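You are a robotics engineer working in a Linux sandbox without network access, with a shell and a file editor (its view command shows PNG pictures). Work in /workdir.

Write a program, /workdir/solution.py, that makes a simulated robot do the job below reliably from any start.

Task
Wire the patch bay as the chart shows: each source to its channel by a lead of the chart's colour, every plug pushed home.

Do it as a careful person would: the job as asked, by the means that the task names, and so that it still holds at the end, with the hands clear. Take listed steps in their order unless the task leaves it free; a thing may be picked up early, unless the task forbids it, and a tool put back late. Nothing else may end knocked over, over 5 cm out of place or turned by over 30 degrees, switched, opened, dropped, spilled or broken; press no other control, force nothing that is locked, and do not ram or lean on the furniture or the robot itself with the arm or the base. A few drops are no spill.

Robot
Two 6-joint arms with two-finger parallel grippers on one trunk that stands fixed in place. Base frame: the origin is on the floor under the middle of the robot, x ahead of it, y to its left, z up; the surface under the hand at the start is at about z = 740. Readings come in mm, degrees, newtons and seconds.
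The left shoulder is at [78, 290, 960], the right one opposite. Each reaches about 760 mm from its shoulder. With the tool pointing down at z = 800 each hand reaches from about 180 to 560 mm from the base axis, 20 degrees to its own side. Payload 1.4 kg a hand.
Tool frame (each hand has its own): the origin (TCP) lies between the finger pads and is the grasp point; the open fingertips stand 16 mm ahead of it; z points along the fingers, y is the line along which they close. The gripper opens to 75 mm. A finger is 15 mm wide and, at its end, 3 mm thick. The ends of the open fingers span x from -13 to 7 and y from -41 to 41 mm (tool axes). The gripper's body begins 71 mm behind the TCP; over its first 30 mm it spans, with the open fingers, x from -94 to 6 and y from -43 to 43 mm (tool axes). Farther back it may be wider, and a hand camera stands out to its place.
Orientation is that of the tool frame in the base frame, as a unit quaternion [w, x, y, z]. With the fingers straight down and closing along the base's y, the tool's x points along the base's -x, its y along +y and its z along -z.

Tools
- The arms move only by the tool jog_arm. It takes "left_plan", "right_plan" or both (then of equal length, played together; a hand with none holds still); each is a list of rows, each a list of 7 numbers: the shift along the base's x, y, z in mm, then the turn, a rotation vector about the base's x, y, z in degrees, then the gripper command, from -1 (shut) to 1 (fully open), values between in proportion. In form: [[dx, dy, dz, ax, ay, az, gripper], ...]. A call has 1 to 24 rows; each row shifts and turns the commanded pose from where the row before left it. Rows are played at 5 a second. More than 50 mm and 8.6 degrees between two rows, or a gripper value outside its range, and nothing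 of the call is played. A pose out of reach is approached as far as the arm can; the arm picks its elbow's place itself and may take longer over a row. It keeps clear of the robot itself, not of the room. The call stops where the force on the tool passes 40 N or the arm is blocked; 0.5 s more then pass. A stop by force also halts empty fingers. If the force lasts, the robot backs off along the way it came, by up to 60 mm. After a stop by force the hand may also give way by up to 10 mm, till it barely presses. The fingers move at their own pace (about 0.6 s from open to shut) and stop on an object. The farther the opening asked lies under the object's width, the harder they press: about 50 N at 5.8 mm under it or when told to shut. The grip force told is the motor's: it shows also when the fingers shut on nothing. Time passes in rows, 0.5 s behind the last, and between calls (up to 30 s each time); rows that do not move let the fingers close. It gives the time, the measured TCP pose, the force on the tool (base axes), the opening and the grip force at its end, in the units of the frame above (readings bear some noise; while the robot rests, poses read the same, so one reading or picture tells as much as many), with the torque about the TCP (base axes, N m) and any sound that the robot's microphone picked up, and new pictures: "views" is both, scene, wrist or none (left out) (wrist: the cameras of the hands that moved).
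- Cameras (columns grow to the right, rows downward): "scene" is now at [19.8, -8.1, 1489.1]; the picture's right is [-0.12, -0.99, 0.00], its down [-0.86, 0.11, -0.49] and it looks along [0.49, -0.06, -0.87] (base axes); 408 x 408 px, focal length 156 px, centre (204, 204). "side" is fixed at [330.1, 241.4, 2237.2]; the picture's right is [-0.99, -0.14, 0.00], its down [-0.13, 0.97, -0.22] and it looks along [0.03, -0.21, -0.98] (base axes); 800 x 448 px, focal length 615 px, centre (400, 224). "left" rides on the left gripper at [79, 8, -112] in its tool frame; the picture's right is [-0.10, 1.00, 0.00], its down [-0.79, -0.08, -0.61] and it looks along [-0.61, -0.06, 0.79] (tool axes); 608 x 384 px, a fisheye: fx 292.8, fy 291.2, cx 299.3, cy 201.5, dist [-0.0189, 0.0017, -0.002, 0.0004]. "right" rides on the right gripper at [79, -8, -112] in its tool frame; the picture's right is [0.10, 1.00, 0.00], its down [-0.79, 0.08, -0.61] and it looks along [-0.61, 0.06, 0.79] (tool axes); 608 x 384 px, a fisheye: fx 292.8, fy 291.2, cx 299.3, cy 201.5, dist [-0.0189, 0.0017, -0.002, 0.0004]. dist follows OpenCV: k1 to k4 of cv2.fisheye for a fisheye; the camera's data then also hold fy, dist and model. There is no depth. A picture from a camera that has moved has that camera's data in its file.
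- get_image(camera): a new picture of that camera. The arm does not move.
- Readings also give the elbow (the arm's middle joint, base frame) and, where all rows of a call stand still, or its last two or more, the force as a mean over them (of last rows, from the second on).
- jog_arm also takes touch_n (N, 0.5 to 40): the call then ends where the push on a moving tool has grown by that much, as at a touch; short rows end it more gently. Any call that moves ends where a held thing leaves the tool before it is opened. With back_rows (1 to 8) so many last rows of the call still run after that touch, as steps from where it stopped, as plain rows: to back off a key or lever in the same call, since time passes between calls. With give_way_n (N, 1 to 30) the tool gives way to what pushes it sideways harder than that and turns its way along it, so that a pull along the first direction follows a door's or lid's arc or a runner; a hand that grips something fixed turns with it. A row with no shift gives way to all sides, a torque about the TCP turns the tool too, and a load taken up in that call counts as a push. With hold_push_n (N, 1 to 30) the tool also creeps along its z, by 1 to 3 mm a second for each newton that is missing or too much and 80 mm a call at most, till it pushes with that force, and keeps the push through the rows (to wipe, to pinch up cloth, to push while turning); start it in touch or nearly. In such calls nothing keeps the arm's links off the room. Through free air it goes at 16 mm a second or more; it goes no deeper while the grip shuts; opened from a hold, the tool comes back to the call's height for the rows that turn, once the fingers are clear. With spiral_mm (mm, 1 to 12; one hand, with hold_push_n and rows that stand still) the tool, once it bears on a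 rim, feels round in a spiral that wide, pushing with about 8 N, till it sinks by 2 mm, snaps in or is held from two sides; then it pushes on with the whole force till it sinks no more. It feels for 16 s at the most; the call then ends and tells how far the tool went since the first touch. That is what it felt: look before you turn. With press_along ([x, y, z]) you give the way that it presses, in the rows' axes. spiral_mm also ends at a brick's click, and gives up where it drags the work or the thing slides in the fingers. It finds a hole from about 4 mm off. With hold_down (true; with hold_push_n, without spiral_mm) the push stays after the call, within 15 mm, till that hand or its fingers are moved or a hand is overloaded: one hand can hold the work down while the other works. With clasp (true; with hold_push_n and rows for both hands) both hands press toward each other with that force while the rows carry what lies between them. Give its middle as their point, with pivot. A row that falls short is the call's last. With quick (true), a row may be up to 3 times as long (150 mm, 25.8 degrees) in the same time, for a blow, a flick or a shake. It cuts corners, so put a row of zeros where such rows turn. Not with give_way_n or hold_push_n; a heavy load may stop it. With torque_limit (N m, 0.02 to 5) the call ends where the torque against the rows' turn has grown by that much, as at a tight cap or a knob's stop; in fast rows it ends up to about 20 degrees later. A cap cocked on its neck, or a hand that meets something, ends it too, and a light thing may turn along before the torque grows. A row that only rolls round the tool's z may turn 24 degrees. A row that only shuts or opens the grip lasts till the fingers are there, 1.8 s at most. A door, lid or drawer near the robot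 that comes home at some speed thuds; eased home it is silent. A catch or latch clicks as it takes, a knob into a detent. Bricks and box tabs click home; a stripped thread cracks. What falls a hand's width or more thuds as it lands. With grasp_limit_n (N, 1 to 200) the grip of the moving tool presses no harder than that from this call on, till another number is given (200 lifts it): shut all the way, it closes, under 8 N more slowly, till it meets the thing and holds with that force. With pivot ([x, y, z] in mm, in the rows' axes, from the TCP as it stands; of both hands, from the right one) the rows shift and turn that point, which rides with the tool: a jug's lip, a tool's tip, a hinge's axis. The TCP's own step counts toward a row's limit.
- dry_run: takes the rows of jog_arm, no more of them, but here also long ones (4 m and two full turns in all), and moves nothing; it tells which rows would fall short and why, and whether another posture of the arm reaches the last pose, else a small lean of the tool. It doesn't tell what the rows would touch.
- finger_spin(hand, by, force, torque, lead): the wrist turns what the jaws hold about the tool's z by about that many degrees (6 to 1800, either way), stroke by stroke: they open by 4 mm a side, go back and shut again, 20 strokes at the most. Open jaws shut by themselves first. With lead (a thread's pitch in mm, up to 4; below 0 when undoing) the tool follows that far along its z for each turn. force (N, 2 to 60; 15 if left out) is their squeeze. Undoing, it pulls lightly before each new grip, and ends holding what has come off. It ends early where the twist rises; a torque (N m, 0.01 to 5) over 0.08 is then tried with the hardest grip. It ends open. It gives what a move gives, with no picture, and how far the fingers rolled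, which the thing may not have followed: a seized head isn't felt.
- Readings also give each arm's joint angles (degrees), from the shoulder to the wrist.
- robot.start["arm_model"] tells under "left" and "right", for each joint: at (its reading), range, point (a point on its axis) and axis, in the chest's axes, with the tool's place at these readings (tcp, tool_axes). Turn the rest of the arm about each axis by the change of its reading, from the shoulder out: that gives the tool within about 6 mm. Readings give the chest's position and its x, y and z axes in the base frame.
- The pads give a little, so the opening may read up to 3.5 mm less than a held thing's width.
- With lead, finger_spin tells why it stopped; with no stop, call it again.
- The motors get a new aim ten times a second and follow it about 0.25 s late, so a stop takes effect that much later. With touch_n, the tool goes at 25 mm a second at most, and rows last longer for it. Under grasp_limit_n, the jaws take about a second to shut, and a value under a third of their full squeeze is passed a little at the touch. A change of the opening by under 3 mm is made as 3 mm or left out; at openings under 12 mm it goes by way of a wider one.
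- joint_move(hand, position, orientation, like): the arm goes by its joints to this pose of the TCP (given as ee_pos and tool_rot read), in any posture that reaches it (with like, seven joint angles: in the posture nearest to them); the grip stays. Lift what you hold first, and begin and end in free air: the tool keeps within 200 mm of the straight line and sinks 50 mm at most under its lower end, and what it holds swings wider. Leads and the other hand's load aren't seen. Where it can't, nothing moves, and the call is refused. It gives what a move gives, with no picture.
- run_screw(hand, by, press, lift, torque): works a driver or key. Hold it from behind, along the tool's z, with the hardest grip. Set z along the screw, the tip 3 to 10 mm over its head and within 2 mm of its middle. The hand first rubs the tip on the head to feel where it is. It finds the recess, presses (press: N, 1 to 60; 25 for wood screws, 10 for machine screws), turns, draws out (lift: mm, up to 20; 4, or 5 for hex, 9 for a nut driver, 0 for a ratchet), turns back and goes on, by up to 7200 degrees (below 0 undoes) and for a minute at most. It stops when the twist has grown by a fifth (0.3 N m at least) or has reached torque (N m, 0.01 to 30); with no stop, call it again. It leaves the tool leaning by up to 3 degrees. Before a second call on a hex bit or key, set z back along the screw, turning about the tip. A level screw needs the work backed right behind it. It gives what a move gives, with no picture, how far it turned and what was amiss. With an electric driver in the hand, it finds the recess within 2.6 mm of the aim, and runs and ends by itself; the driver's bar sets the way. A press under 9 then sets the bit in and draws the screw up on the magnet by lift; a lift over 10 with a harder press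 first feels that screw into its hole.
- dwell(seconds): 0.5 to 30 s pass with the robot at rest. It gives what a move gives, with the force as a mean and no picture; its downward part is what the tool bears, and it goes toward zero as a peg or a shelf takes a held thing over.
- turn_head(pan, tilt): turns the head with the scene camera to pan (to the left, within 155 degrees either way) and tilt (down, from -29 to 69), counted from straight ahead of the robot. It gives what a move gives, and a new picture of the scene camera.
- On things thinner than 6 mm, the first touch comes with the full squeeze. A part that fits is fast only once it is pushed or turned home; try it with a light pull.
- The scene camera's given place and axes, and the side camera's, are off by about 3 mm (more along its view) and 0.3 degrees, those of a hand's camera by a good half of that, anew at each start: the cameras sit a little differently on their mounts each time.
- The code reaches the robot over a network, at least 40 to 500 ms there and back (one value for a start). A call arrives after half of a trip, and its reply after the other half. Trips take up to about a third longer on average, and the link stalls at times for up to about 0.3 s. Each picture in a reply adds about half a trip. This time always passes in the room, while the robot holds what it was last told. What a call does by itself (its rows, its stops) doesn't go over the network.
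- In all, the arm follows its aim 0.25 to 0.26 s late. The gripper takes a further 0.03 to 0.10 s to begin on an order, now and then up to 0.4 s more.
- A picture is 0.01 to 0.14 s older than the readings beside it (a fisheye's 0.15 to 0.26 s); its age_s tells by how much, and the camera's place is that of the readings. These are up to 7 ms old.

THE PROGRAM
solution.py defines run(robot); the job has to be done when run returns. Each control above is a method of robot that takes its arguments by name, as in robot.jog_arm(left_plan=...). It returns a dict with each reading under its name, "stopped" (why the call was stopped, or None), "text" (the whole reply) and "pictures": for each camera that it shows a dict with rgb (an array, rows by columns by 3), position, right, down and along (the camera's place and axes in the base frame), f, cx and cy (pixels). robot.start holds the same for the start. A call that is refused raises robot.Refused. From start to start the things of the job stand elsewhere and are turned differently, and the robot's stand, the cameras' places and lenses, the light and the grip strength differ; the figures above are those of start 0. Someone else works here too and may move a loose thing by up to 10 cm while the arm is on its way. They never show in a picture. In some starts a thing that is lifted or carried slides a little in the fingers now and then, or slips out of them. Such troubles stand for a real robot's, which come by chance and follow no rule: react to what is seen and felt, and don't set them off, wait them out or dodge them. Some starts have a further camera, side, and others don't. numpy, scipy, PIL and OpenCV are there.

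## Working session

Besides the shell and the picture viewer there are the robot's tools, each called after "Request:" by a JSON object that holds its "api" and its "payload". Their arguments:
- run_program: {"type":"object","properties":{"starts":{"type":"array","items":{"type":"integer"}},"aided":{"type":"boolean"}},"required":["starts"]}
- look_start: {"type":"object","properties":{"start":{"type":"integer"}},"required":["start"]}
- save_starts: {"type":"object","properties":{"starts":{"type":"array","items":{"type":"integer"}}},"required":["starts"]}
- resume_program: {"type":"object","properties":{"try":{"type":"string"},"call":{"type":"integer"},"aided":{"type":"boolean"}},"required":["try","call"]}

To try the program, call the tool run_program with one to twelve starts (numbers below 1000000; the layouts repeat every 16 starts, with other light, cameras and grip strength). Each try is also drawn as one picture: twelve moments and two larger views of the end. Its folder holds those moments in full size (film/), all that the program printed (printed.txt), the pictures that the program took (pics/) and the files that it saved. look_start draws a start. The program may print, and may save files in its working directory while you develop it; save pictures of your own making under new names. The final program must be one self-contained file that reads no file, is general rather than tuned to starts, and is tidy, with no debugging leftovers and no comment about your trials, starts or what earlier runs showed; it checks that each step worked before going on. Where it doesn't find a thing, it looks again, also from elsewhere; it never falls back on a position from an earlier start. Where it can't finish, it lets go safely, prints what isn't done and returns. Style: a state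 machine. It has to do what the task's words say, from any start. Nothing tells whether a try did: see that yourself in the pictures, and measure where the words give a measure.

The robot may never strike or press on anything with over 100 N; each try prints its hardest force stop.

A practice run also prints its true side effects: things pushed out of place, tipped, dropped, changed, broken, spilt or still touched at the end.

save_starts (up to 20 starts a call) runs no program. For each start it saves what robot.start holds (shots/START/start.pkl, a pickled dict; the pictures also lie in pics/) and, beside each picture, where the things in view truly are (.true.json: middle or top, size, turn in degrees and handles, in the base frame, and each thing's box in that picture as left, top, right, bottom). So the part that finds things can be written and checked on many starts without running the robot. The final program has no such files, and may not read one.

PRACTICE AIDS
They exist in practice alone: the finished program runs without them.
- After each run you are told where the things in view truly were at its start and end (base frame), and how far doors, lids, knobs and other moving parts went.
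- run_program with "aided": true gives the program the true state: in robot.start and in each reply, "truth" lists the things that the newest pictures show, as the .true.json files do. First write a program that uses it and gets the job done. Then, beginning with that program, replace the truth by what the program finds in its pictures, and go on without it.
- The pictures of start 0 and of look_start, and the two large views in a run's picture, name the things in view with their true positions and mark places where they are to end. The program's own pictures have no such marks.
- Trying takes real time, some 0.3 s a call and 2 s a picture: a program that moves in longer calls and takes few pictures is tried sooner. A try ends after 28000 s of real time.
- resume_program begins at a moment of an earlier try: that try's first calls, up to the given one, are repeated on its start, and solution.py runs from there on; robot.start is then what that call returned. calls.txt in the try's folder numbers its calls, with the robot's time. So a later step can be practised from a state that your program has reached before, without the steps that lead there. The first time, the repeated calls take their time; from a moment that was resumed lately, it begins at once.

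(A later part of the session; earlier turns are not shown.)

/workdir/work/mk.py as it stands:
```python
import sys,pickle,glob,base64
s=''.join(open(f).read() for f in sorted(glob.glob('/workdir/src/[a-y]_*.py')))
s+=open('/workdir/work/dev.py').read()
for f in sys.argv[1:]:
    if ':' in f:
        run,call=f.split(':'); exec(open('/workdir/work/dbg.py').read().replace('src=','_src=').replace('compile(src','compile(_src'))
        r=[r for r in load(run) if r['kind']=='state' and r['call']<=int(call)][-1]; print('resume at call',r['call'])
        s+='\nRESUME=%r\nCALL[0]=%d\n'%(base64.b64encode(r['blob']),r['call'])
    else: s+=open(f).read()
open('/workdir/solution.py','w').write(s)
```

```bash
cd /workdir && wc -l src/*.py work/dev.py work/mk.py work/dbg.py && cat src/a_base.py src/b_arm.py
```

```text
   187 src/a_base.py
   290 src/b_arm.py
   124 src/c_plug.py
   147 src/d_bay.py
   160 src/e_table.py
    51 src/f_chart.py
    84 src/g_grip.py
   153 src/h_cell.py
   234 src/i_fitter.py
   229 src/j_plan.py
   287 src/k_job.py
    66 work/dev.py
    10 work/mk.py
    33 work/dbg.py
  2055 total
import collections
import enum
import itertools

import cv2
import numpy as np
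from scipy.optimize import least_squares, linear_sum_assignment
from scipy.spatial import ConvexHull
from scipy.spatial.distance import cdist
from scipy.spatial.transform import Rotation

# ---------------------------------------------------------------------------
# Sizes of the things, in mm
# ---------------------------------------------------------------------------

TABLE_Z = 740.0
COLUMNS = 9
JACK_PITCH = 44.0
JACK_RING_RADIUS = 8.0
ROW_HEIGHTS = (70.0, 34.0)          # sources above, channels below
BAY_DEPTH, BAY_LENGTH, BAY_HEIGHT = 110.0, 428.0, 99.0
# Bay frame: origin at the foot of the front's middle, x into the bay, z up.
JACKS = np.array([[0.0, (COLUMNS // 2 - column) * JACK_PITCH, height]
                  for height in ROW_HEIGHTS for column in range(COLUMNS)])

PLUG_RADIUS = 7.0
PLUG_HALF = 17.0                    # half the length of the coloured body
PIN_LENGTH = 30.0
BOOT_LENGTH = 12.0
BOOT_RADII = (4.0, 2.8)
CORD_LENGTH = 270.0
CORD_RADIUS = 2.3
COLOURS = ("red", "blue", "yellow")

UP = np.array([0.0, 0.0, 1.0])
CAMERA = np.array([79.0, 0.0, -112.0])      # in the tool's frame


# ---------------------------------------------------------------------------
# Geometry
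# ---------------------------------------------------------------------------

def unit(v):
    v = np.asarray(v, float)
    return v / np.maximum(np.linalg.norm(v, axis=-1, keepdims=True), 1e-9)


def turn(vector):
    """Rotation matrix of a rotation vector in degrees."""
    return cv2.Rodrigues(np.radians(np.asarray(vector, float)))[0]


def turn_vector(matrix):
    return np.degrees(Rotation.from_matrix(matrix).as_rotvec())


def heading(yaw):
    return np.array([np.cos(np.radians(yaw)), np.sin(np.radians(yaw)), 0.0])


def yaw_of(v):
    return float(np.degrees(np.arctan2(v[1], v[0])))


def wrap(angle):
    return (angle + 180.0) % 360.0 - 180.0


def attitude(yaw, tilt, roll=0.0):
    """Tool axes: fingers down, swung forward by tilt, leant right by roll, turned by yaw."""
    return turn([0, 0, yaw]) @ turn([roll, 0, 0]) @ turn([0, -tilt, 0]) @ np.diag([-1.0, 1.0, -1.0])


def angles_of(rotation):
    """The yaw, tilt and roll of an attitude."""
    yaw, roll, pitch = Rotation.from_matrix(rotation @ np.diag([-1.0, 1.0, -1.0])).as_euler("ZXY", degrees=True)
    return np.array([yaw, -pitch, roll])


class Frame:
    """A rigid pose: maps points of its own axes into those of its parent."""

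    def __init__(self, origin, axes):
        self.origin, self.axes = np.array(origin, float), np.array(axes, float)

    def __call__(self, points):
        return np.asarray(points, float) @ self.axes.T + self.origin

    def __matmul__(self, other):
        return Frame(self(other.origin), self.axes @ other.axes)

    @property
    def inverse(self):
        return Frame(-self.axes.T @ self.origin, self.axes.T)

    def nudged(self, shift, rotation=(0, 0, 0), about=None):
        """Turned about a point (the origin unless given) and shifted, both in the parent's axes."""
        about, step = self.origin if about is None else about, turn(rotation)
        return Frame(about + step @ (self.origin - about) + shift, step @ self.axes)


def sample(image, uv):
    """Bilinear samples of an image at any array of pixel positions."""
    flat = np.nan_to_num(uv.reshape(-1, 2), nan=-9.0).astype(np.float32)
    count = len(flat)
    flat = np.pad(flat, ((0, -count % 512), (0, 0))).reshape(-1, 512, 2)
    out = cv2.remap(image, flat, None, cv2.INTER_LINEAR, borderMode=cv2.BORDER_REPLICATE)
    return out.reshape((-1,) + image.shape[2:])[:count].reshape(uv.shape[:-1] + image.shape[2:])


class View:
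    """A hand camera's picture and the camera's pose (axes: right, down, along)."""

    def __init__(self, picture, camera):
        self.rgb = np.asarray(picture["rgb"])
        self.focal = np.array([picture["f"], picture.get("fy", picture["f"])], float)
        self.centre = np.array([picture["cx"], picture["cy"]], float)
        self.dist = np.array(picture["dist"], float)
        self.camera = camera
        self.layers = {}

    def placed(self, camera):
        """The same picture with another camera pose."""
        other = object.__new__(View)
        other.__dict__.update(self.__dict__, camera=camera)
        return other

    def mask_hand(self, mount, opening):
        """Note which pixels show the room: those inside the lens's circle and off the gripper."""
        height, width = self.rgb.shape[:2]
        grid = np.stack(np.meshgrid(np.arange(width), np.arange(height)), -1)
        clear = (np.linalg.norm((grid - self.centre) / self.focal, axis=-1) < 1.02).astype(np.uint8)
        half = opening / 2
        fingers = ((9, half + 5, 19), (-9, half + 5, 19), (9, half + 12, -15), (9, half + 25, -48), (-94, half + 25, -50))
        for part in (fingers, ((9, 46, -56), (9, 52, -110), (-94, 46, -56))):
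            corners = self.placed(mount).project([(x, side * y, z) for side in (-1, 1) for x, y, z in part])
            cv2.fillConvexPoly(clear, cv2.convexHull(np.round(corners).astype(np.int32)), 0)
        self.layers["clear"] = clear.astype(np.float32)

    def _stretch(self, theta):
        t, k = theta * theta, self.dist
        return 1 + t * (k[0] + t * (k[1] + t * (k[2] + t * k[3])))

    def project(self, points):
        local = (np.asarray(points, float) - self.camera.origin) @ self.camera.axes
        radius = np.maximum(np.hypot(local[..., 0], local[..., 1]), 1e-9)
        theta = np.minimum(np.arctan2(radius, local[..., 2]), 1.7)
        return self.centre + self.focal * local[..., :2] * (theta * self._stretch(theta) / radius)[..., None]

    def rays(self, uv):
        xy = (np.asarray(uv, float) - self.centre) / self.focal
        bent = np.maximum(np.linalg.norm(xy, axis=-1), 1e-9)
        theta = bent
        for _ in range(5):
            theta = bent / self._stretch(theta)
        local = np.concatenate([xy * (np.sin(theta) / bent)[..., None], np.cos(theta)[..., None]], -1)
        return local @ self.camera.axes.T

    def shows(self, uv, margin=3):
        """Which pixel positions lie in the picture and inside the lens's circle."""
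        height, width = self.rgb.shape[:2]
        return ((uv[..., 0] > margin) & (uv[..., 0] < width - 1 - margin)
                & (uv[..., 1] > margin) & (uv[..., 1] < height - 1 - margin)
                & (np.linalg.norm((uv - self.centre) / self.focal, axis=-1) < 1.02))

    def clear(self, uv):
        """Which pixel positions show the room rather than the gripper."""
        return self.shows(uv) & (sample(self.layers["clear"], uv) > 0.99)

    def layer(self, name):
        """Brightness, or how strongly each pixel has one of the leads' colours."""
        if name not in self.layers:
            smooth = cv2.GaussianBlur(self.rgb.astype(np.float32), (0, 0), 0.6)
            r, g, b = cv2.split(smooth)
            self.layers.update(
                grey=(r + g + b) / 3,
                red=(r - np.maximum(g, b)) / (r + g + 24),
                blue=(b - r) / (b + r + 24),
                yellow=(g - b) / (g + b + 24) - 1.5 * np.maximum((r - g) / (r + g + 24) - 0.2, 0))
        return self.layers[name]

    def chroma(self, colour):
        """A colour difference that is zero for greys; unlike a ratio, it keeps edges where they are."""
        if "chroma " + colour not in self.layers:
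            r, g, b = cv2.split(cv2.GaussianBlur(self.rgb.astype(np.float32), (0, 0), 0.6))
            self.layers.update({"chroma red": r - g, "chroma blue": b - r, "chroma yellow": g - b})
        return self.layers["chroma " + colour]


# ---------------------------------------------------------------------------
# Arms
# ---------------------------------------------------------------------------

class Setback(Exception):
    """A step did not work; the job looks again and plans anew."""


class Chain:
    """An arm's kinematics, from the model that the robot gives."""

    USED = [0, 1, 3, 4, 5, 6]       # of the seven angles in a reading, one never moves

    def __init__(self, start, hand):
        model = start["arm_model"][hand]
        chest = Frame(start["chest position"], np.array(start["chest axes"], float).T)
        self.zero = np.array(model["at"], float)[self.USED]
        self.low, self.high = np.array(model["range"], float)[self.USED].T
        self.points = chest(model["point"])[self.USED]
        self.hinges = unit(np.array(model["axis"], float)[self.USED] @ chest.axes.T)
        u, _, v = np.linalg.svd(chest.axes @ np.array(model["tool_axes"], float).T)
        self.tool = Frame(chest(model["tcp"]), u @ v)

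    def links(self, joints):
        """The tool's pose, and each joint's point and axis."""
        rotation, shift = np.eye(3), np.zeros(3)
        points, hinges = np.empty((6, 3)), np.empty((6, 3))
        for i in range(6):
            points[i], hinges[i] = rotation @ self.points[i] + shift, rotation @ self.hinges[i]
            step = turn(hinges[i] * (joints[i] - self.zero[i]))
            rotation, shift = step @ rotation, step @ (shift - points[i]) + points[i]
        return Frame(shift, rotation) @ self.tool, points, hinges

    def pose(self, joints):
        return self.links(joints)[0]

    def jacobian(self, joints, point=None):
        """Shift of a point on the tool (mm) and turn of the tool (degrees) per degree of each joint."""
        tool, points, hinges = self.links(joints)
        lever = (tool.origin if point is None else point) - points
        return np.vstack([np.radians(np.cross(hinges, lever).T), hinges.T])

    def solve(self, pose):
        """Joint angles, elbow up, for a tool pose; None if it is too far. Limits are not checked.

        The first joint swings the arm's plane, the next three bend in it, and the last two meet
        in the wrist, so the angles follow in closed form.
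        """
        def swing(hinge, a, b):
            return np.degrees(np.arctan2(hinge @ np.cross(a, b), a @ b - (a @ hinge) * (b @ hinge)))

        p, h, change = self.points, self.hinges, pose @ self.tool.inverse
        wrist = p[5] + h[5] * ((p[4] - p[5]) @ h[5])
        goal = change(wrist)
        first = swing(h[0], wrist - p[0], goal - p[0])
        back = turn(-first * h[0])
        rotation, goal = back @ change.axes, back @ (goal - p[0]) + p[0]
        last = rotation @ h[5]
        if abs(last @ h[1]) > 0.9995:
            return None
        sideways = unit(np.cross(last, h[1])) * np.sign(np.cross(h[5], h[1]) @ h[4])
        pitch = swing(h[1], h[4], sideways)
        level = turn(pitch * h[1])
        fifth = swing(h[4], h[5], level.T @ last)
        sixth = swing(h[5], h[4], (level @ turn(fifth * h[4])).T @ rotation @ h[4])
        upper, fore, reach = (v - h[1] * (v @ h[1]) for v in (
            p[2] - p[1], p[3] - p[2], goal - level @ (wrist - p[3]) - p[1]))
        cosine = (reach @ reach - upper @ upper - fore @ fore) / (2 * np.linalg.norm(upper) * np.linalg.norm(fore))
        if abs(cosine) > 1:
            return None
        bend = swing(h[1], upper, fore)
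        third = np.sign(bend) * np.degrees(np.arccos(cosine)) - bend
        second = swing(h[1], upper + turn(third * h[1]) @ fore, reach)
        senses = np.sign(h[1:4] @ h[1])
        return wrap(self.zero + [first, *(senses * [second, third, pitch - second - third]), fifth, sixth])

    def polish(self, joints, pose):
        """Joint angles that meet a pose exactly, from angles that nearly do."""
        for _ in range(2):
            tool = self.pose(joints)
            error = np.concatenate([pose.origin - tool.origin, turn_vector(pose.axes @ tool.axes.T)])
            joints = joints + np.linalg.lstsq(self.jacobian(joints), error, rcond=1e-4)[0]
        return joints


def gap(a, b):
    """Distance (mm) and angle (degrees) between two poses."""
    return np.linalg.norm(b.origin - a.origin), np.linalg.norm(turn_vector(b.axes @ a.axes.T))


class Arm:
    """One soft arm, steered in joint angles so that friction, backlash and give can be made up for."""

    STIFFNESS = np.array([80.0, 80.0, 80.0, 10.0, 10.0, 10.0])      # N m per radian
    FRICTION = np.array([0.48, 1.1, 0.88, 0.8, 0.64, 0.54])         # degrees that a moving joint lags
    BACKLASH = np.array([0.15, 0.1, 0.05, 0.55, 0.6, 1.4])          # degrees that a link trails its motor
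    MARGINS = np.array([4.0, 4.0, 10.0, 4.0, 6.0, 4.0])             # degrees kept from the joints' limits
    LAST_ROOM = -2.5                                                # how far corrections may eat into them
    MOST_LAG = (186.0, 37.0)                                        # more counts as a blocked arm

    def __init__(self, robot, hand):
        self.robot, self.hand, self.side = robot, hand, 1 if hand == "left" else -1
        self.chain = Chain(robot.start, hand)
        self.offsets = np.zeros(6)
        self.lags = np.array([-self.FRICTION, self.FRICTION])
        self.aim = self.reading = self.chain.polish(self.chain.zero, self.read_pose(robot.start))
        self.sense = np.zeros(6)
        self.opening = self.width = robot.start[hand + "_grip_width"]
        self.mount = None
        self.view = None
        self.gripped = None         # where a plug was meant to sit in the fingers, in the tool's frame
        self.held = None            # where it was last seen to sit

    # -- where the arm is

    def read_pose(self, reply):
        w, x, y, z = reply[self.hand + "_tool_rot"]
        return Frame(reply[self.hand + "_ee_pos"], Rotation.from_quat([x, y, z, w]).as_matrix())

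    @property
    def joints(self):
        """The best guess of the true joint angles."""
        return self.reading + self.offsets - self.BACKLASH * np.tanh((self.aim - self.reading) / 0.3)

    @property
    def pose(self):
        return self.chain.pose(self.joints)

    def room(self, pose):
        """Degrees that all joints have to spare in a pose; below zero if it lies beyond the arm.

        Each 2 mm between the hand's camera and the robot's own stand count as a degree.
        """
        joints = self.chain.solve(pose)
        if joints is None:
            return -90.0
        joints, (x, _, z) = joints - self.offsets, pose(CAMERA)
        spare = np.minimum(joints - self.chain.low, self.chain.high - joints) - self.MARGINS
        return float(min(spare.min(), (x - np.interp(z, (880, 910), (202, 158))) / 2))

    def solve(self, pose, spare=0.0):
        """True joint angles for a pose, or None if it lies beyond the arm."""
        return self.chain.polish(self.chain.solve(pose), pose) if self.room(pose) > spare else None

    def radial(self, point):
        """The yaw in which the arm reaches a point without turning its wrist."""
        return yaw_of(point - self.chain.points[0])

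    def skeleton(self, pose):
        """Points along the forearm, the hand and the camera's bracket in a pose."""
        _, (_, _, elbow, pitch, _, wrist), _ = self.chain.links(self.chain.solve(pose))
        ends = ((elbow, pitch), (pitch, wrist), (wrist, pose([-30, 0, -60])), (wrist, pose(CAMERA)))
        return np.vstack([np.linspace(a, b, 6) for a, b in ends])

    def way(self, direction):
        """Degrees of each joint per mm of straight travel."""
        return np.linalg.solve(self.chain.jacobian(self.joints), np.concatenate([unit(direction), np.zeros(3)]))

    # -- talking to the robot

    def take(self, reply):
        read = self.read_pose(reply)
        self.reading = self.chain.polish(np.array(reply[self.hand + "_joint angles"], float)[Chain.USED], read)
        self.width = reply[self.hand + "_grip_width"]
        if reply["stopped"]:
            self.aim = self.reading
        picture = reply["pictures"].get(self.hand)
        if picture is not None:
            if self.mount is None:
                u, _, v = np.linalg.svd(np.array([picture[k] for k in ("right", "down", "along")], float).T)
                self.mount = read.inverse @ Frame(picture["position"], u @ v)
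            self.view = View(picture, self.pose @ self.mount)
            self.view.mask_hand(self.mount, self.width)

    def play(self, aims, rest=1, look=False, opening=None):
        """Send the motors through these aims, one a row, and wait `rest` rows."""
        if opening is not None:
            self.opening = opening
        grip = float(np.clip(self.opening / 37.5 - 1, -1, 1))
        rows, here = [], self.chain.pose(self.aim)
        for aim in aims:
            distance, angle = gap(here, self.chain.pose(aim))
            for share in np.linspace(0, 1, int(max(distance / 44, angle / 7.5)) + 2)[1:]:
                there = self.chain.pose(self.aim + share * (aim - self.aim))
                rows.append([*map(float, there.origin - here.origin),
                             *map(float, turn_vector(there.axes @ here.axes.T)), grip])
                here = there
            self.aim = aim
        rows += [[0.0] * 6 + [grip]] * (rest + look)
        calls = -(-len(rows) // 24)
        for call in range(calls):
            options = {"views": "wrist"} if look and call == calls - 1 else {}
            part = rows[call * len(rows) // calls:(call + 1) * len(rows) // calls]
            reply = self.robot.jog_arm(**{self.hand + "_plan": part}, **options)
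            self.take(reply)
            if reply["stopped"]:
                raise Setback(f"the {self.hand} arm: {reply['stopped']}")

    def look(self):
        self.play([], rest=0, look=True)
        return self.view

    def grip(self, opening, look=False):
        self.play([], rest=4, look=look, opening=opening)

    # -- moving

    def paced(self, path, speed):
        """Joint angles along a path, one set a row, easing in and out."""
        poses = [self.chain.pose(joints) for joints in path]
        costs = [max(distance / speed, angle / min(7.0, speed / 4), np.abs(b - a).max() / 9)
                 for (distance, angle), a, b in zip(map(gap, poses, poses[1:]), path, path[1:])]
        marks = np.concatenate([[0], np.cumsum(costs)])
        count = int(np.ceil(marks[-1])) + 2
        paces = np.minimum(np.minimum(np.arange(1, count + 1) / 2, (np.arange(count, 0, -1) / 3) ** 1.5), 1)
        stations = np.cumsum(paces) / paces.sum() * marks[-1]
        return np.array([np.interp(stations, marks, column) for column in np.transpose(path)]).T

    def aims_for(self, targets):
        """Motor aims that bring the links to these true angles against friction and backlash."""
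        aims, here = [], self.joints
        for target in targets:
            moving = np.abs(target - here) > 0.04
            self.sense = np.where(moving, np.sign(target - here), self.sense)
            here = np.where(moving, target, here)
            lag = np.where(self.sense > 0, self.lags[1], self.lags[0]) * np.abs(self.sense)
            aims.append(target - self.offsets + self.sense * self.BACKLASH + lag)
        return aims

    def line(self, start, end):
        """Joint angles along a straight line, leaving out what is beyond reach on the way."""
        first, last = angles_of(start.axes), angles_of(end.axes)
        count = int(max(np.linalg.norm(end.origin - start.origin) / 25, np.abs(last - first).max() / 8)) + 1
        poses = [Frame(start.origin + share * (end.origin - start.origin), attitude(*(first + share * (last - first))))
                 for share in np.linspace(0, 1, count + 1)[1:]]
        return [self.solve(pose, self.LAST_ROOM) for pose in poses if self.room(pose) > self.LAST_ROOM]

    def move(self, *poses, speed=40.0, **options):
        """Go in straight lines through poses; only the last one has to be within reach."""
        if self.room(poses[-1]) < self.LAST_ROOM:
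            raise Setback(f"the {self.hand} arm can't reach {np.round(poses[-1].origin)}")
        path = [self.joints]
        for start, end in zip((self.pose,) + poses, poses):
            path += self.line(start, end)
        self.play(self.aims_for(self.paced(path, speed)), **options)

    def settle(self, pose, direction, run=8.0, **options):
        """Come to a pose exactly, by a run-up in which every joint already turns as it will next."""
        target = self.solve(pose, self.LAST_ROOM)
        if target is None:
            raise Setback(f"the {self.hand} arm can't reach {np.round(pose.origin)}")
        way = np.linalg.solve(self.chain.jacobian(target), np.concatenate([unit(direction), np.zeros(3)]))
        sense = np.where(way < 0, -1.0, 1.0)
        back = target - run * way - sense * (0.1 + 0.3 * self.FRICTION + 0.3 * self.BACKLASH)
        there = list(self.paced([self.joints, back], 25.0)[1:])
        ahead = [back + share * (target - back) for share in (0.0, 0.35, 0.65, 0.85, 0.95, 1.0)]
        self.play(self.aims_for(there + ahead), **options)
        lag = self.aim - self.reading
        fair = np.abs(lag - sense * self.FRICTION) < 1.2 * self.FRICTION
        self.lags[(sense[fair] > 0).astype(int), np.flatnonzero(fair)] = lag[fair]

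    def press(self, force, point, advance=0.0, wiggle=0.0, rows=4, **options):
        """Bear with a pure force on a point of the tool, expecting it to yield by `advance` mm.

        With a wiggle, the tool then circles about that point by so many degrees, which frees a canted pin.
        """
        way = self.way(force)
        give = np.degrees(np.degrees(self.chain.jacobian(self.joints, point)[:3]).T @ force / 1000 / self.STIFFNESS)
        give += advance * way + np.where(way > 0, self.lags[1], self.lags[0]) * min(advance, 1.0)
        here = self.chain.pose(self.reading)
        for _ in range(40):
            aim = self.reading + give
            if (np.all(np.array(gap(here, self.chain.pose(aim))) < self.MOST_LAG)
                    and np.all((aim > self.chain.low + 1) & (aim < self.chain.high - 1))):
                break
            give *= 0.97
        aims = list(np.linspace(self.aim, self.reading + give, rows + 1)[1:])
        if wiggle:
            across = unit(np.cross(UP, force))
            turns = np.hstack([np.zeros((2, 3)), wiggle * np.array([across, np.cross(unit(force), across)])])
            swings = np.linalg.solve(self.chain.jacobian(self.joints, point), turns.T)
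            aims += [aims[-1] + size * swings @ heading(45 * row)[:2] for row, size in enumerate([0.5] + [1] * 8 + [0.5, 0])]
        self.play(aims, **options)

    def relax(self, **options):
        """Stop bearing on anything."""
        for rows in (5, 1):
            self.play(np.linspace(self.aim, self.reading, rows + 1)[1:], **(options if rows == 1 else {"rest": 0}))
```

```bash
cd /workdir && cat src/i_fitter.py src/k_job.py
```

```text
# ---------------------------------------------------------------------------
# Handling the leads
# ---------------------------------------------------------------------------

class Fitter(Cell):
    """Picks plugs up, carries and lays their leads, and pushes them into the jacks."""

    LANE = -125.0                   # bay x along which leads are carried and laid
    HOME_DEPTH = 28.0               # a pin that shows deeper than this is home
    FORCES = (14.0, 19.0, 24.0) + (28.0,) * 7
    HOLD_FORCE = 28.0
    NUDGES = ((0, 0), (0, 0), (0, 2.5), (0, -2.5), (2.5, 0), (-2.5, 0))

    def __init__(self, robot):
        super().__init__(robot)
        self.seen_bay = self.bay    # as the working hand's last picture shows it
        self.holder = None          # the arm that is at the bay's top

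    # -- picking up and putting down

    @staticmethod
    def hover(pose):
        return pose.nudged(45 * UP + 10 * np.cross(pose.axes[:, 1], UP))

    def pick(self, arm, plug, grip, raised):
        """Take a plug from the table, or from the cords on which it may lie raised, and lift it a little."""
        self.travel(arm, self.hover(grip.on(plug)), look=True, opening=grip.opening)
        for reach in (18, 9, 9):
            guess = Plug(plug.colour, [*plug.centre[:2], TABLE_Z + PLUG_RADIUS + 2 * raised], heading(plug.yaw))
            shifts = np.arange(-reach, reach + 1, 1.5)
            found = fit_plug(arm.view, guess, np.cross(UP, guess.axis), (14, 14, 1.2 + 2 * raised, 14, 1.5 + 3 * raised),
                             (shifts[::2], shifts, (0,), (-14, -7, 0, 7, 14), (0,)))
            if found.quality < 0.55:
                raise Setback(f"the {plug.colour} plug isn't where it was")
            surprise, plug = found.gap(plug) + abs(wrap(found.yaw - plug.yaw)), found
            if surprise < 18:
                break
            arm.move(self.hover(grip.on(plug)), look=True)
        pose = grip.on(plug)
        arm.settle(pose.nudged(15 * UP), -UP, run=10, rest=0)
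        arm.move(pose.nudged(-4 * UP), speed=12, rest=0)
        arm.play([arm.reading], rest=0)
        arm.grip(0.0)
        if grip.askew and arm.width > 13.2:
            arm.grip(arm.width + 8)
            arm.grip(0.0)
        if not 10.0 < arm.width < 14.5:
            arm.grip(grip.opening)
            raise Setback(f"the fingers didn't close on the {plug.colour} plug alone")
        arm.gripped = arm.held = grip.held(plug.colour)
        arm.move(pose.nudged(40 * UP), speed=20, rest=0)

    def see_held(self, arm):
        """Find the plug between the fingers in the newest picture."""
        found = fit_plug(arm.view.placed(arm.mount), arm.gripped, np.array([0.0, 1.0, 0.0]), (3, 3, 3, 0.7, 7),
                         ((-6, 0, 6), np.arange(-4, 5), np.arange(-7, 8), (0,), np.arange(-15, 16, 3)))
        if arm.width < 9 or found.quality < 0.45:
            raise Setback(f"the {found.colour} plug doesn't show between the fingers")
        arm.held = found

    def put_down(self, arm, spot):
        """Set the held plug on the table and let go."""
        pose = pose_for(arm.held, spot)
        arm.move(pose.nudged(25 * UP), pose.nudged(-3 * UP), speed=15, rest=0)
        arm.held = None
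        arm.play([arm.reading], rest=0)
        arm.grip(26.0)
        arm.move(pose.nudged(45 * UP), speed=25, rest=0)

    # -- carrying

    @staticmethod
    def hanging(arm, held, point, height):
        """A pose in which the lead's other plug hangs with its tip at a height over a point, or None."""
        for tilt in (55, 42, 68, 30):
            axes = attitude(arm.radial(point), tilt)
            pose = Frame(point * [1, 1, 0] + (TABLE_Z + height) * UP - hanging_tip(held, axes), axes)
            if arm.room(pose) > 0:
                return pose
        return None

    def carry(self, arm, start, goal):
        """Lift the held lead clear of the table and take it round the bay to hang over a point."""
        x, y, _ = self.bay.inverse(start)
        first = np.array([min(x, 20), y if x < -40 else np.sign(y) * max(abs(y), BAY_LENGTH / 2 + 80), 0])
        last = self.bay.inverse(goal)
        corners = [first]
        if abs(first[1] - last[1]) > 60:
            corners.append([min(self.LANE, first[0]), first[1], 0])
        corners = self.bay(corners + [last])
        poses = [arm.pose.nudged(max(TABLE_Z + 130 - arm.pose.origin[2], 0) * UP)]
        for a, b in zip(corners, corners[1:]):
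            for point in np.linspace(a, b, int(np.linalg.norm(b - a) / 70) + 2)[:-1]:
                poses += list(filter(None, (self.hanging(arm, arm.held, point, height) for height in (60, 40, 20, -10))))[:1]
        end = self.hanging(arm, arm.held, goal, 25)
        if end is None:
            raise Setback(f"the {arm.hand} arm can't lift the lead there")
        arm.move(*poses, end, speed=30, rest=5)

    @staticmethod
    def lay(arm, landing, end, **options):
        """Lower a hanging lead so that its other plug tips over into the landing; then go on to a pose."""
        touching = arm.pose.nudged(-25 * UP)
        arm.move(touching, touching.nudged(-45 * landing.axis - 45 * UP), end, speed=18, **options)

    def bring(self, arm, end, **options):
        """Take a plug whose lead is in a jack already along the lane to a pose."""
        middle = self.bay.inverse((arm.pose.origin + end.origin) / 2)
        middle = self.bay([min(middle[0], self.LANE + 10), middle[1], max(middle[2], 100)])
        arm.move(Frame(middle, attitude(*(angles_of(arm.pose.axes) + angles_of(end.axes)) / 2)), end, speed=22, **options)

    # -- plugging in

    def over_jack(self, held, jack):
        """The pose from which the hand looks at the jack before it goes down to it."""
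        plug = jack_plug(self.bay, jack, held.colour, -28)
        return pose_for(held, plug).nudged((TABLE_Z + 135 - plug.centre[2]) * UP)

    def see_bay(self, arm, anew=False):
        """Find the bay in the newest picture."""
        bay, agreeing = (None, ()) if anew else self.panel.fit(arm.view, self.seen_bay)
        if len(agreeing) < 12:
            bay = self.panel.locate(arm.view, self.bay if anew else self.seen_bay)
        if bay is None:
            raise Setback("the bay's front doesn't show")
        self.seen_bay = bay
        if anew and gap(upright(bay), self.bay)[0] > 12:
            self.bay = upright(bay)

    def tip_place(self, arm, jack):
        """Where the held plug's tip is from the jack's mouth, in the bay's axes."""
        self.see_bay(arm)
        self.see_held(arm)
        return self.seen_bay.inverse(arm.pose(arm.held.tip)) - JACKS[jack]

    def at_jack(self, held, jack, depth, offset=np.zeros(3)):
        return pose_for(held, jack_plug(self.seen_bay, jack, held.colour, depth)).nudged(self.seen_bay.axes @ offset)

    def enter(self, arm, jack):
        """From over a jack, bring the pin into its mouth."""
        self.see_bay(arm, anew=True)
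        self.see_held(arm)
        lower = self.at_jack(arm.held, jack, -22)
        arm.move(lower.nudged((arm.pose.origin[2] - lower.origin[2]) * UP), lower, speed=20, rest=0)
        for nudge in self.NUDGES:
            offset = np.array([0, *nudge])
            for _ in range(5):
                arm.settle(self.at_jack(arm.held, jack, -5, offset), self.seen_bay.axes[:, 0], look=True)
                miss = self.tip_place(arm, jack) - offset - [-5, 0, 0]
                askew = np.linalg.norm(np.cross(arm.pose.axes @ arm.held.axis, self.seen_bay.axes[:, 0]))
                if np.hypot(*miss[1:]) < 1.3 and abs(miss[0]) < 4 and askew < 0.04:
                    break
            inward = self.seen_bay.axes[:, 0]
            arm.play([arm.aim + step * arm.way(inward) for step in np.linspace(0, 10 - miss[0], 5)[1:]], rest=0)
            arm.press(6.0 * inward, arm.pose(arm.held.tip), advance=7, look=True)
            depth, *aside = self.tip_place(arm, jack)
            if depth > 7.5 and np.hypot(*aside) < 2.5:
                return
            arm.relax(rest=0)
        raise Setback(f"the plug didn't find {jack_name(jack)}")

    def hold_pose(self, arm, jack, beside):
        """A pose in which a hand can press on the bay's top while the other is in the pose `beside`, or None."""
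        bones, options = self.other(arm).skeleton(beside), []
        for y, yaw, tilt in itertools.product(np.linspace(-190, 190, 20), (-90, -65, -40), (10, 25, 40)):
            away = arm.side * (y - JACKS[jack, 1])
            if away > 0:
                options.append((abs(away - 110) / 100 + tilt / 60 + (yaw + 90) / 100, y, arm.side * yaw, tilt))
        for _, y, yaw, tilt in sorted(options):
            axes = self.bay.axes @ attitude(yaw, tilt)
            pose = Frame(self.bay([BAY_DEPTH / 2, y, BAY_HEIGHT]) - axes @ [0, 0, 17], axes)
            if arm.room(pose) > 2 and arm.room(pose.nudged(45 * UP)) > 0 and cdist(arm.skeleton(pose), bones).min() > 135:
                return pose
        return None

    def hold_bay(self, arm, jack):
        """Press on the bay's top, so that it stays put while the other hand pushes."""
        beside = self.other(arm).pose
        pose = (self.hold_pose(arm, jack, beside)
                or self.hold_pose(arm, jack, pose_for(PLUGGING_GRIPS[0].held("red"), jack_plug(self.bay, jack, "red", 12))))
        if pose is None:
            raise Setback("no hand can hold the bay")
        self.aside.discard(arm.hand)
        self.holder = arm
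        arm.move(pose.nudged(self.bay.axes @ [-30, arm.side * 110, 90]), pose.nudged(40 * UP), opening=1.0, rest=0)
        arm.move(pose.nudged(-5 * UP), speed=15, rest=0)
        arm.press(-self.HOLD_FORCE * UP, arm.pose([0, 0, 17]), advance=1)

    def let_go_bay(self):
        arm = self.holder
        arm.relax(rest=0)
        arm.move(arm.pose.nudged(40 * UP), self.rest_pose(arm), rest=0)
        self.holder = None
        self.aside.add(arm.hand)

    def seat(self, arm, jack):
        """Push the entered plug home, harder and harder, and once more when it seems to be there."""
        self.hold_bay(self.other(arm), jack)
        last = 0.0
        for force in self.FORCES:
            arm.press(force * self.seen_bay.axes[:, 0], arm.pose(arm.held.tip), advance=4, wiggle=2.5, look=True)
            depth = self.tip_place(arm, jack)[0]
            if last > self.HOME_DEPTH and depth < last + 1.5:
                break
            last = depth
        arm.relax()
        self.let_go_bay()

    def release(self, arm):
        """Let go of a plug in its jack and draw back to look at it."""
        arm.held = None
        arm.grip(23.0)
        back = -self.seen_bay.axes[:, 0]
        arm.move(arm.pose.nudged(14 * UP + 5 * back), arm.pose.nudged(70 * UP + 20 * back), speed=20, look=True)

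    def depth_seen(self, view, jack, colour):
        """How deep a picture shows a plug in its jack, or None if it shows none there."""
        bay = self.seen_bay
        found = fit_plug(view, jack_plug(bay, jack, colour), bay.axes[:, 1], (12, 0.7, 0.7, 1.5, 1.5),
                         (np.arange(-24, 3, 2), (0,), (0,), (0,), (0,)))
        return float(bay.inverse(found.tip)[0]) if found.quality > 0.55 else None

    def regrip(self, arm, jack, colour, depth):
        """From over it, take hold again of a plug that is part of the way in its jack."""
        held = PLUGGING_GRIPS[0].held(colour)
        pose = self.at_jack(held, jack, depth - 2)
        arm.settle(pose.nudged(25 * UP), -UP, look=True, opening=26.0)
        self.see_bay(arm)
        arm.settle(self.at_jack(held, jack, depth - 2), -UP, run=15)
        arm.grip(0.0, look=True)
        arm.gripped = arm.held = held
        self.tip_place(arm, jack)


# ---------------------------------------------------------------------------
# The job, as a state machine
# ---------------------------------------------------------------------------

State = enum.Enum("State", "FIND_BAY READ_CHART SEARCH PLAN PICK CARRY SHIFT ENTER SEAT CHECK REGRIP INSPECT RECOVER FINISH")


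class Job(Planner):
    """Each state is a method that does one step, checks it and names the next state."""

    MOST_SETBACKS = 70
    MOST_TRIES = 9                  # moves toward one jack
    # Places in the bay's frame from which the table is searched: first these, then those of the next row.
    SEARCH_POINTS = (((-110, -80), (-130, -320), (20, -340), (170, -340), (-110, 110), (-130, 320), (20, 340), (170, 340)),
                     ((-60, -440), (100, -450), (260, -320), (-170, -180), (-170, 200), (-60, 480), (100, 480), (260, 340)))

    def __init__(self, robot):
        super().__init__(robot)
        self.state = State.FIND_BAY
        self.failed_state = None
        self.setbacks = 0
        self.counts = collections.Counter()
        self.current = None         # the move that is under way
        self.shifting = False
        self.mates = {}             # where the free plug of a lead in a jack is expected
        self.arm = self.right
        self.depths = {}            # how deep each plug was last seen in its jack

    def run(self):
        while self.state is not State.FINISH:
            try:
                self.state = getattr(self, self.state.name.lower() + "_state")()
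            except (Setback, self.arm.robot.Refused) as setback:
                print(f"{self.state.name}: {setback}")
                self.setbacks += 1
                if self.state is not State.RECOVER:
                    self.failed_state = self.state
                self.state = State.RECOVER if self.setbacks < self.MOST_SETBACKS else State.FINISH
        self.finish()

    def again(self, *what):
        """Count one more try at something."""
        self.counts[what] += 1
        return self.counts[what]

    # -- getting to know the place

    def find_bay_state(self):
        if self.again("bay") > 4:
            return State.FINISH
        self.find_bay()
        self.calibrate()
        return State.READ_CHART

    def read_chart_state(self):
        if self.again("chart") > 3:
            return State.FINISH
        readings = []
        for view in self.chart_views():
            chart = read_chart(view, self.bay)
            if chart is not None and chart in readings:
                self.chart = chart
                return State.SEARCH
            readings.append(chart)
        raise Setback("no two pictures of the chart gave the same reading")

    def all_found(self):
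        return all(sum(len(lead.plugs) == 2 for lead in self.loose(colour)) >= self.wanted(colour) for colour in COLOURS)

    def search_state(self):
        """Look over the table, and again at every plug that was seen without its fellow."""
        turn_by = (0, 35, -35)[(self.again("search") - 1) % 3]
        for points in self.SEARCH_POINTS:
            for x, y in points:
                if self.all_found():
                    break
                self.survey(self.bay([x, y, 0]), yaw=turn_by)
            for lead in sorted(self.leads, key=lambda lead: -lead.plugs[0].quality):
                for yaw in (turn_by, turn_by + 40):
                    if lead in self.leads and lead.jack is None and len(lead.plugs) == 1 and not self.all_found():
                        self.survey(lead.plugs[0].boot - 25 * lead.plugs[0].axis, yaw=yaw)
        if self.table is None:
            self.note_table()
        return State.PLAN

    def find_mate(self, jack, expected):
        """Find the free plug of the lead that is in a jack: a plug of its colour that wasn't lying there before."""
        colour, anchor = self.filled[jack], jack_plug(self.bay, jack, self.filled[jack])
        self.leads = [lead for lead in self.leads if lead.jack != jack]
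        before = list(self.leads)
        lane = [self.bay([self.LANE, JACKS[jack, 1] + y, 0]) for y in (0, 200, -200)]
        lane.sort(key=lambda point: np.linalg.norm(point - expected))
        for yaw, point in [(0, expected), (35, expected), (-35, expected)] + list(itertools.product((0, 35, -35), lane)):
            self.survey(point, self.arm if yaw == 0 else None, yaw)
            found = []
            for lead in self.leads:
                for plug in lead.plugs:
                    if (lead.jack is None and lead.colour == colour and plug.gap(anchor) < CORD_LENGTH + 50
                            and not any(old.has(plug) and len(old.plugs) + (old.jack is not None) == 2 for old in before)):
                        doubt = np.linalg.norm(plug.centre - expected) / 100 + 4 * (1 - plug.quality) + 2 * (len(lead.plugs) - 1)
                        found.append((doubt, lead, plug))
            doubt, lead, plug = cheapest(found, (np.inf, None, None))
            if doubt < (2.2 if point is expected else 4.5):
                self.leads = [old for old in self.leads if old is not lead] + [self.half_plugged(jack, plug)]
                return True
        return False

    # -- choosing

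    def give_up(self, jack):
        self.dropped.update(wire for wire in self.chart if jack in wire[:2])

    def plan_state(self):
        for wire in self.wires_left:
            if wire.channel in self.filled and not any(lead.jack == wire.channel for lead in self.leads):
                expected = self.mates.get(wire.channel, self.bay([self.LANE, JACKS[wire.channel, 1], 0]))
                if not self.find_mate(wire.channel, expected) and self.again("mate", wire) > 1:
                    self.give_up(wire.channel)
                return State.PLAN
        move = self.next_move()
        if move is None:
            return State.INSPECT
        if self.again("move", move.jack) > self.MOST_TRIES or not move.takers:
            self.give_up(move.jack)
            return State.PLAN
        if not move.lead.plugs:
            self.again("move", move.jack)
            return State.SEARCH
        self.shifting, self.failed_state = move.hold is None, None
        self.current = move._replace(hold=self.hold_for_shift(move.lead, move.takers)) if self.shifting else move
        if np.isinf(self.current.hold.cost):
            self.forget(move.lead)
            return State.PLAN
        self.arm = self.current.hold.arm
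        return State.PICK

    def forget(self, lead, point=None):
        """Drop what is known of a lead, and look for it where it was or near a point."""
        self.leads = [other for other in self.leads if other is not lead]
        point = lead.plug_points.mean(0) if point is None else point
        if lead.jack is not None:
            self.mates[lead.jack] = point
            return
        for yaw in (0, 35):
            self.survey(point, yaw=yaw)
            if self.all_found():
                break

    # -- moving a plug

    def pick_state(self):
        lead, (_, arm, plug, grip) = self.current.lead, self.current.hold
        raised = nearness(Lead(plug.colour, [plug], lead.cord).plug_points, self.surroundings(plug), 9) > 0
        self.pick(arm, plug, grip, raised)
        self.leads = [other for other in self.leads if other is not lead]
        return State.SHIFT if self.shifting else State.CARRY

    def carry_state(self):
        arm, move = self.arm, self.current
        end = self.over_jack(arm.held, move.jack)
        if move.lead.jack is None:
            self.carry(arm, move.lead.points.mean(0), move.landing.tip)
            self.lay(arm, move.landing, end, look=True)
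            self.mates[move.jack] = move.landing.centre
        else:
            self.bring(arm, end, look=True)
        return State.ENTER

    def shift_state(self):
        """Lay the held lead down where an arm that reaches its jack can take it well."""
        arm, lead = self.arm, self.current.lead
        _, laid = self.best_spot(arm, arm.held, self.spots(lead, self.current.takers))
        if laid is None:
            raise Setback("there is no place to lay the lead")
        above = pose_for(arm.held, laid.plugs[0]).nudged(45 * UP)
        if lead.jack is None:
            start = lead.points.mean(0) if self.failed_state is None else arm.pose(arm.held.boot)
            self.carry(arm, start, laid.plugs[1].tip)
            self.lay(arm, laid.plugs[1], above, rest=0)
        else:
            self.bring(arm, above, rest=0)
        self.put_down(arm, laid.plugs[0])
        if lead.jack is None:
            self.survey(laid.plug_points.mean(0))
        self.forget(lead, laid.plugs[0].centre)
        return State.PLAN

    # -- plugging in

    def enter_state(self):
        self.enter(self.arm, self.current.jack)
        return State.SEAT

    def seat_state(self):
        self.seat(self.arm, self.current.jack)
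        return State.CHECK

    def check_state(self):
        """Let go, and see from above whether the plug is home."""
        arm, jack, colour = self.arm, self.current.jack, self.current.lead.colour
        if arm.held is not None:
            self.release(arm)
        else:
            self.travel(arm, self.over_jack(PLUGGING_GRIPS[0].held(colour), jack), look=True)
        self.see_bay(arm, anew=True)
        depth = self.depth_seen(arm.view, jack, colour)
        if depth is None:
            if self.again("check", jack) % 3:
                return State.CHECK
            self.filled.pop(jack, None)
            raise Setback(f"no plug shows in {jack_name(jack)}")
        self.filled[jack], self.depths[jack] = colour, depth
        return State.REGRIP if depth < self.HOME_DEPTH and self.again("seat", jack) <= 3 else State.PLAN

    def regrip_state(self):
        jack = self.current.jack
        self.regrip(self.arm, jack, self.filled[jack], self.depths[jack])
        return State.SEAT

    def inspect_state(self):
        return State.FINISH

    # -- setbacks and the end

    def recover_state(self):
        """Get the hands free of whatever they bear on, and go on from what is true now."""
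        arm, failed = self.arm, self.failed_state
        if self.holder is not None:
            arm.relax()
            self.let_go_bay()
        if failed in (State.SEAT, State.REGRIP):
            self.release(arm)
            return State.CHECK
        if failed in (State.PICK, State.CARRY, State.SHIFT, State.ENTER, State.CHECK):
            move = self.current
            self.failures.append(move.hold)
            arm.relax()
            if arm.held is not None and arm.width > 9 and failed is not State.SHIFT:
                if failed is State.ENTER:
                    arm.move(arm.pose.nudged(self.bay.axes @ [-25, 0, 0]), arm.pose.nudged(self.bay.axes @ [-30, 0, 50]), speed=15)
                    if self.again("enter", move.jack) % 2:
                        arm.move(self.over_jack(arm.held, move.jack), look=True)
                        return State.ENTER
                return State.SHIFT
            where = arm.pose(move.hold.grip.held("red").boot) * [1, 1, 0] + TABLE_Z * UP
            if arm.held is not None and arm.width > 9:
                self.drop_gently(arm)
            arm.held = None
            arm.grip(max(arm.opening, 26.0))
            arm.move(arm.pose.nudged(max(TABLE_Z + 120 - arm.pose.origin[2], 1) * UP), speed=20, rest=0)
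            self.forget(move.lead, None if failed is State.PICK else where)
            return State.PLAN
        return failed

    def drop_gently(self, arm):
        """Lower the held plug to the table in the lane, and let go."""
        y = self.bay.inverse(arm.pose.origin)[1]
        for yaw in sorted(range(-180, 180, 20), key=lambda yaw: abs(wrap(yaw - yaw_of(arm.pose.axes @ arm.held.axis)))):
            spot = Plug(arm.held.colour, self.bay([self.LANE, y, PLUG_RADIUS]), heading(yaw))
            pose = pose_for(arm.held, spot)
            if arm.room(pose) > 0 and self.hand_clearance(pose) > 6:
                return self.put_down(arm, spot)

    def finish(self):
        """Leave both hands clear, and tell what isn't done."""
        for arm in self.arms:
            try:
                arm.relax()
                if arm.held is not None and arm.width > 9:
                    self.drop_gently(arm)
                self.step_aside(arm)
            except (Setback, arm.robot.Refused) as setback:
                print(f"FINISH: {setback}")
        faults = [] if self.chart else ["the bay and its chart couldn't be read"]
        for wire in self.chart:
            for jack in wire[:2]:
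                if jack not in self.filled:
                    faults.append(f"{jack_name(jack)} lacks its {wire.colour} plug")
                elif self.depths[jack] < self.HOME_DEPTH:
                    faults.append(f"the plug in {jack_name(jack)} isn't home")
        print("Not done: " + "; ".join(faults) if faults else "The bay is wired as the chart shows.")


def run(robot):
    Job(robot).run()
```

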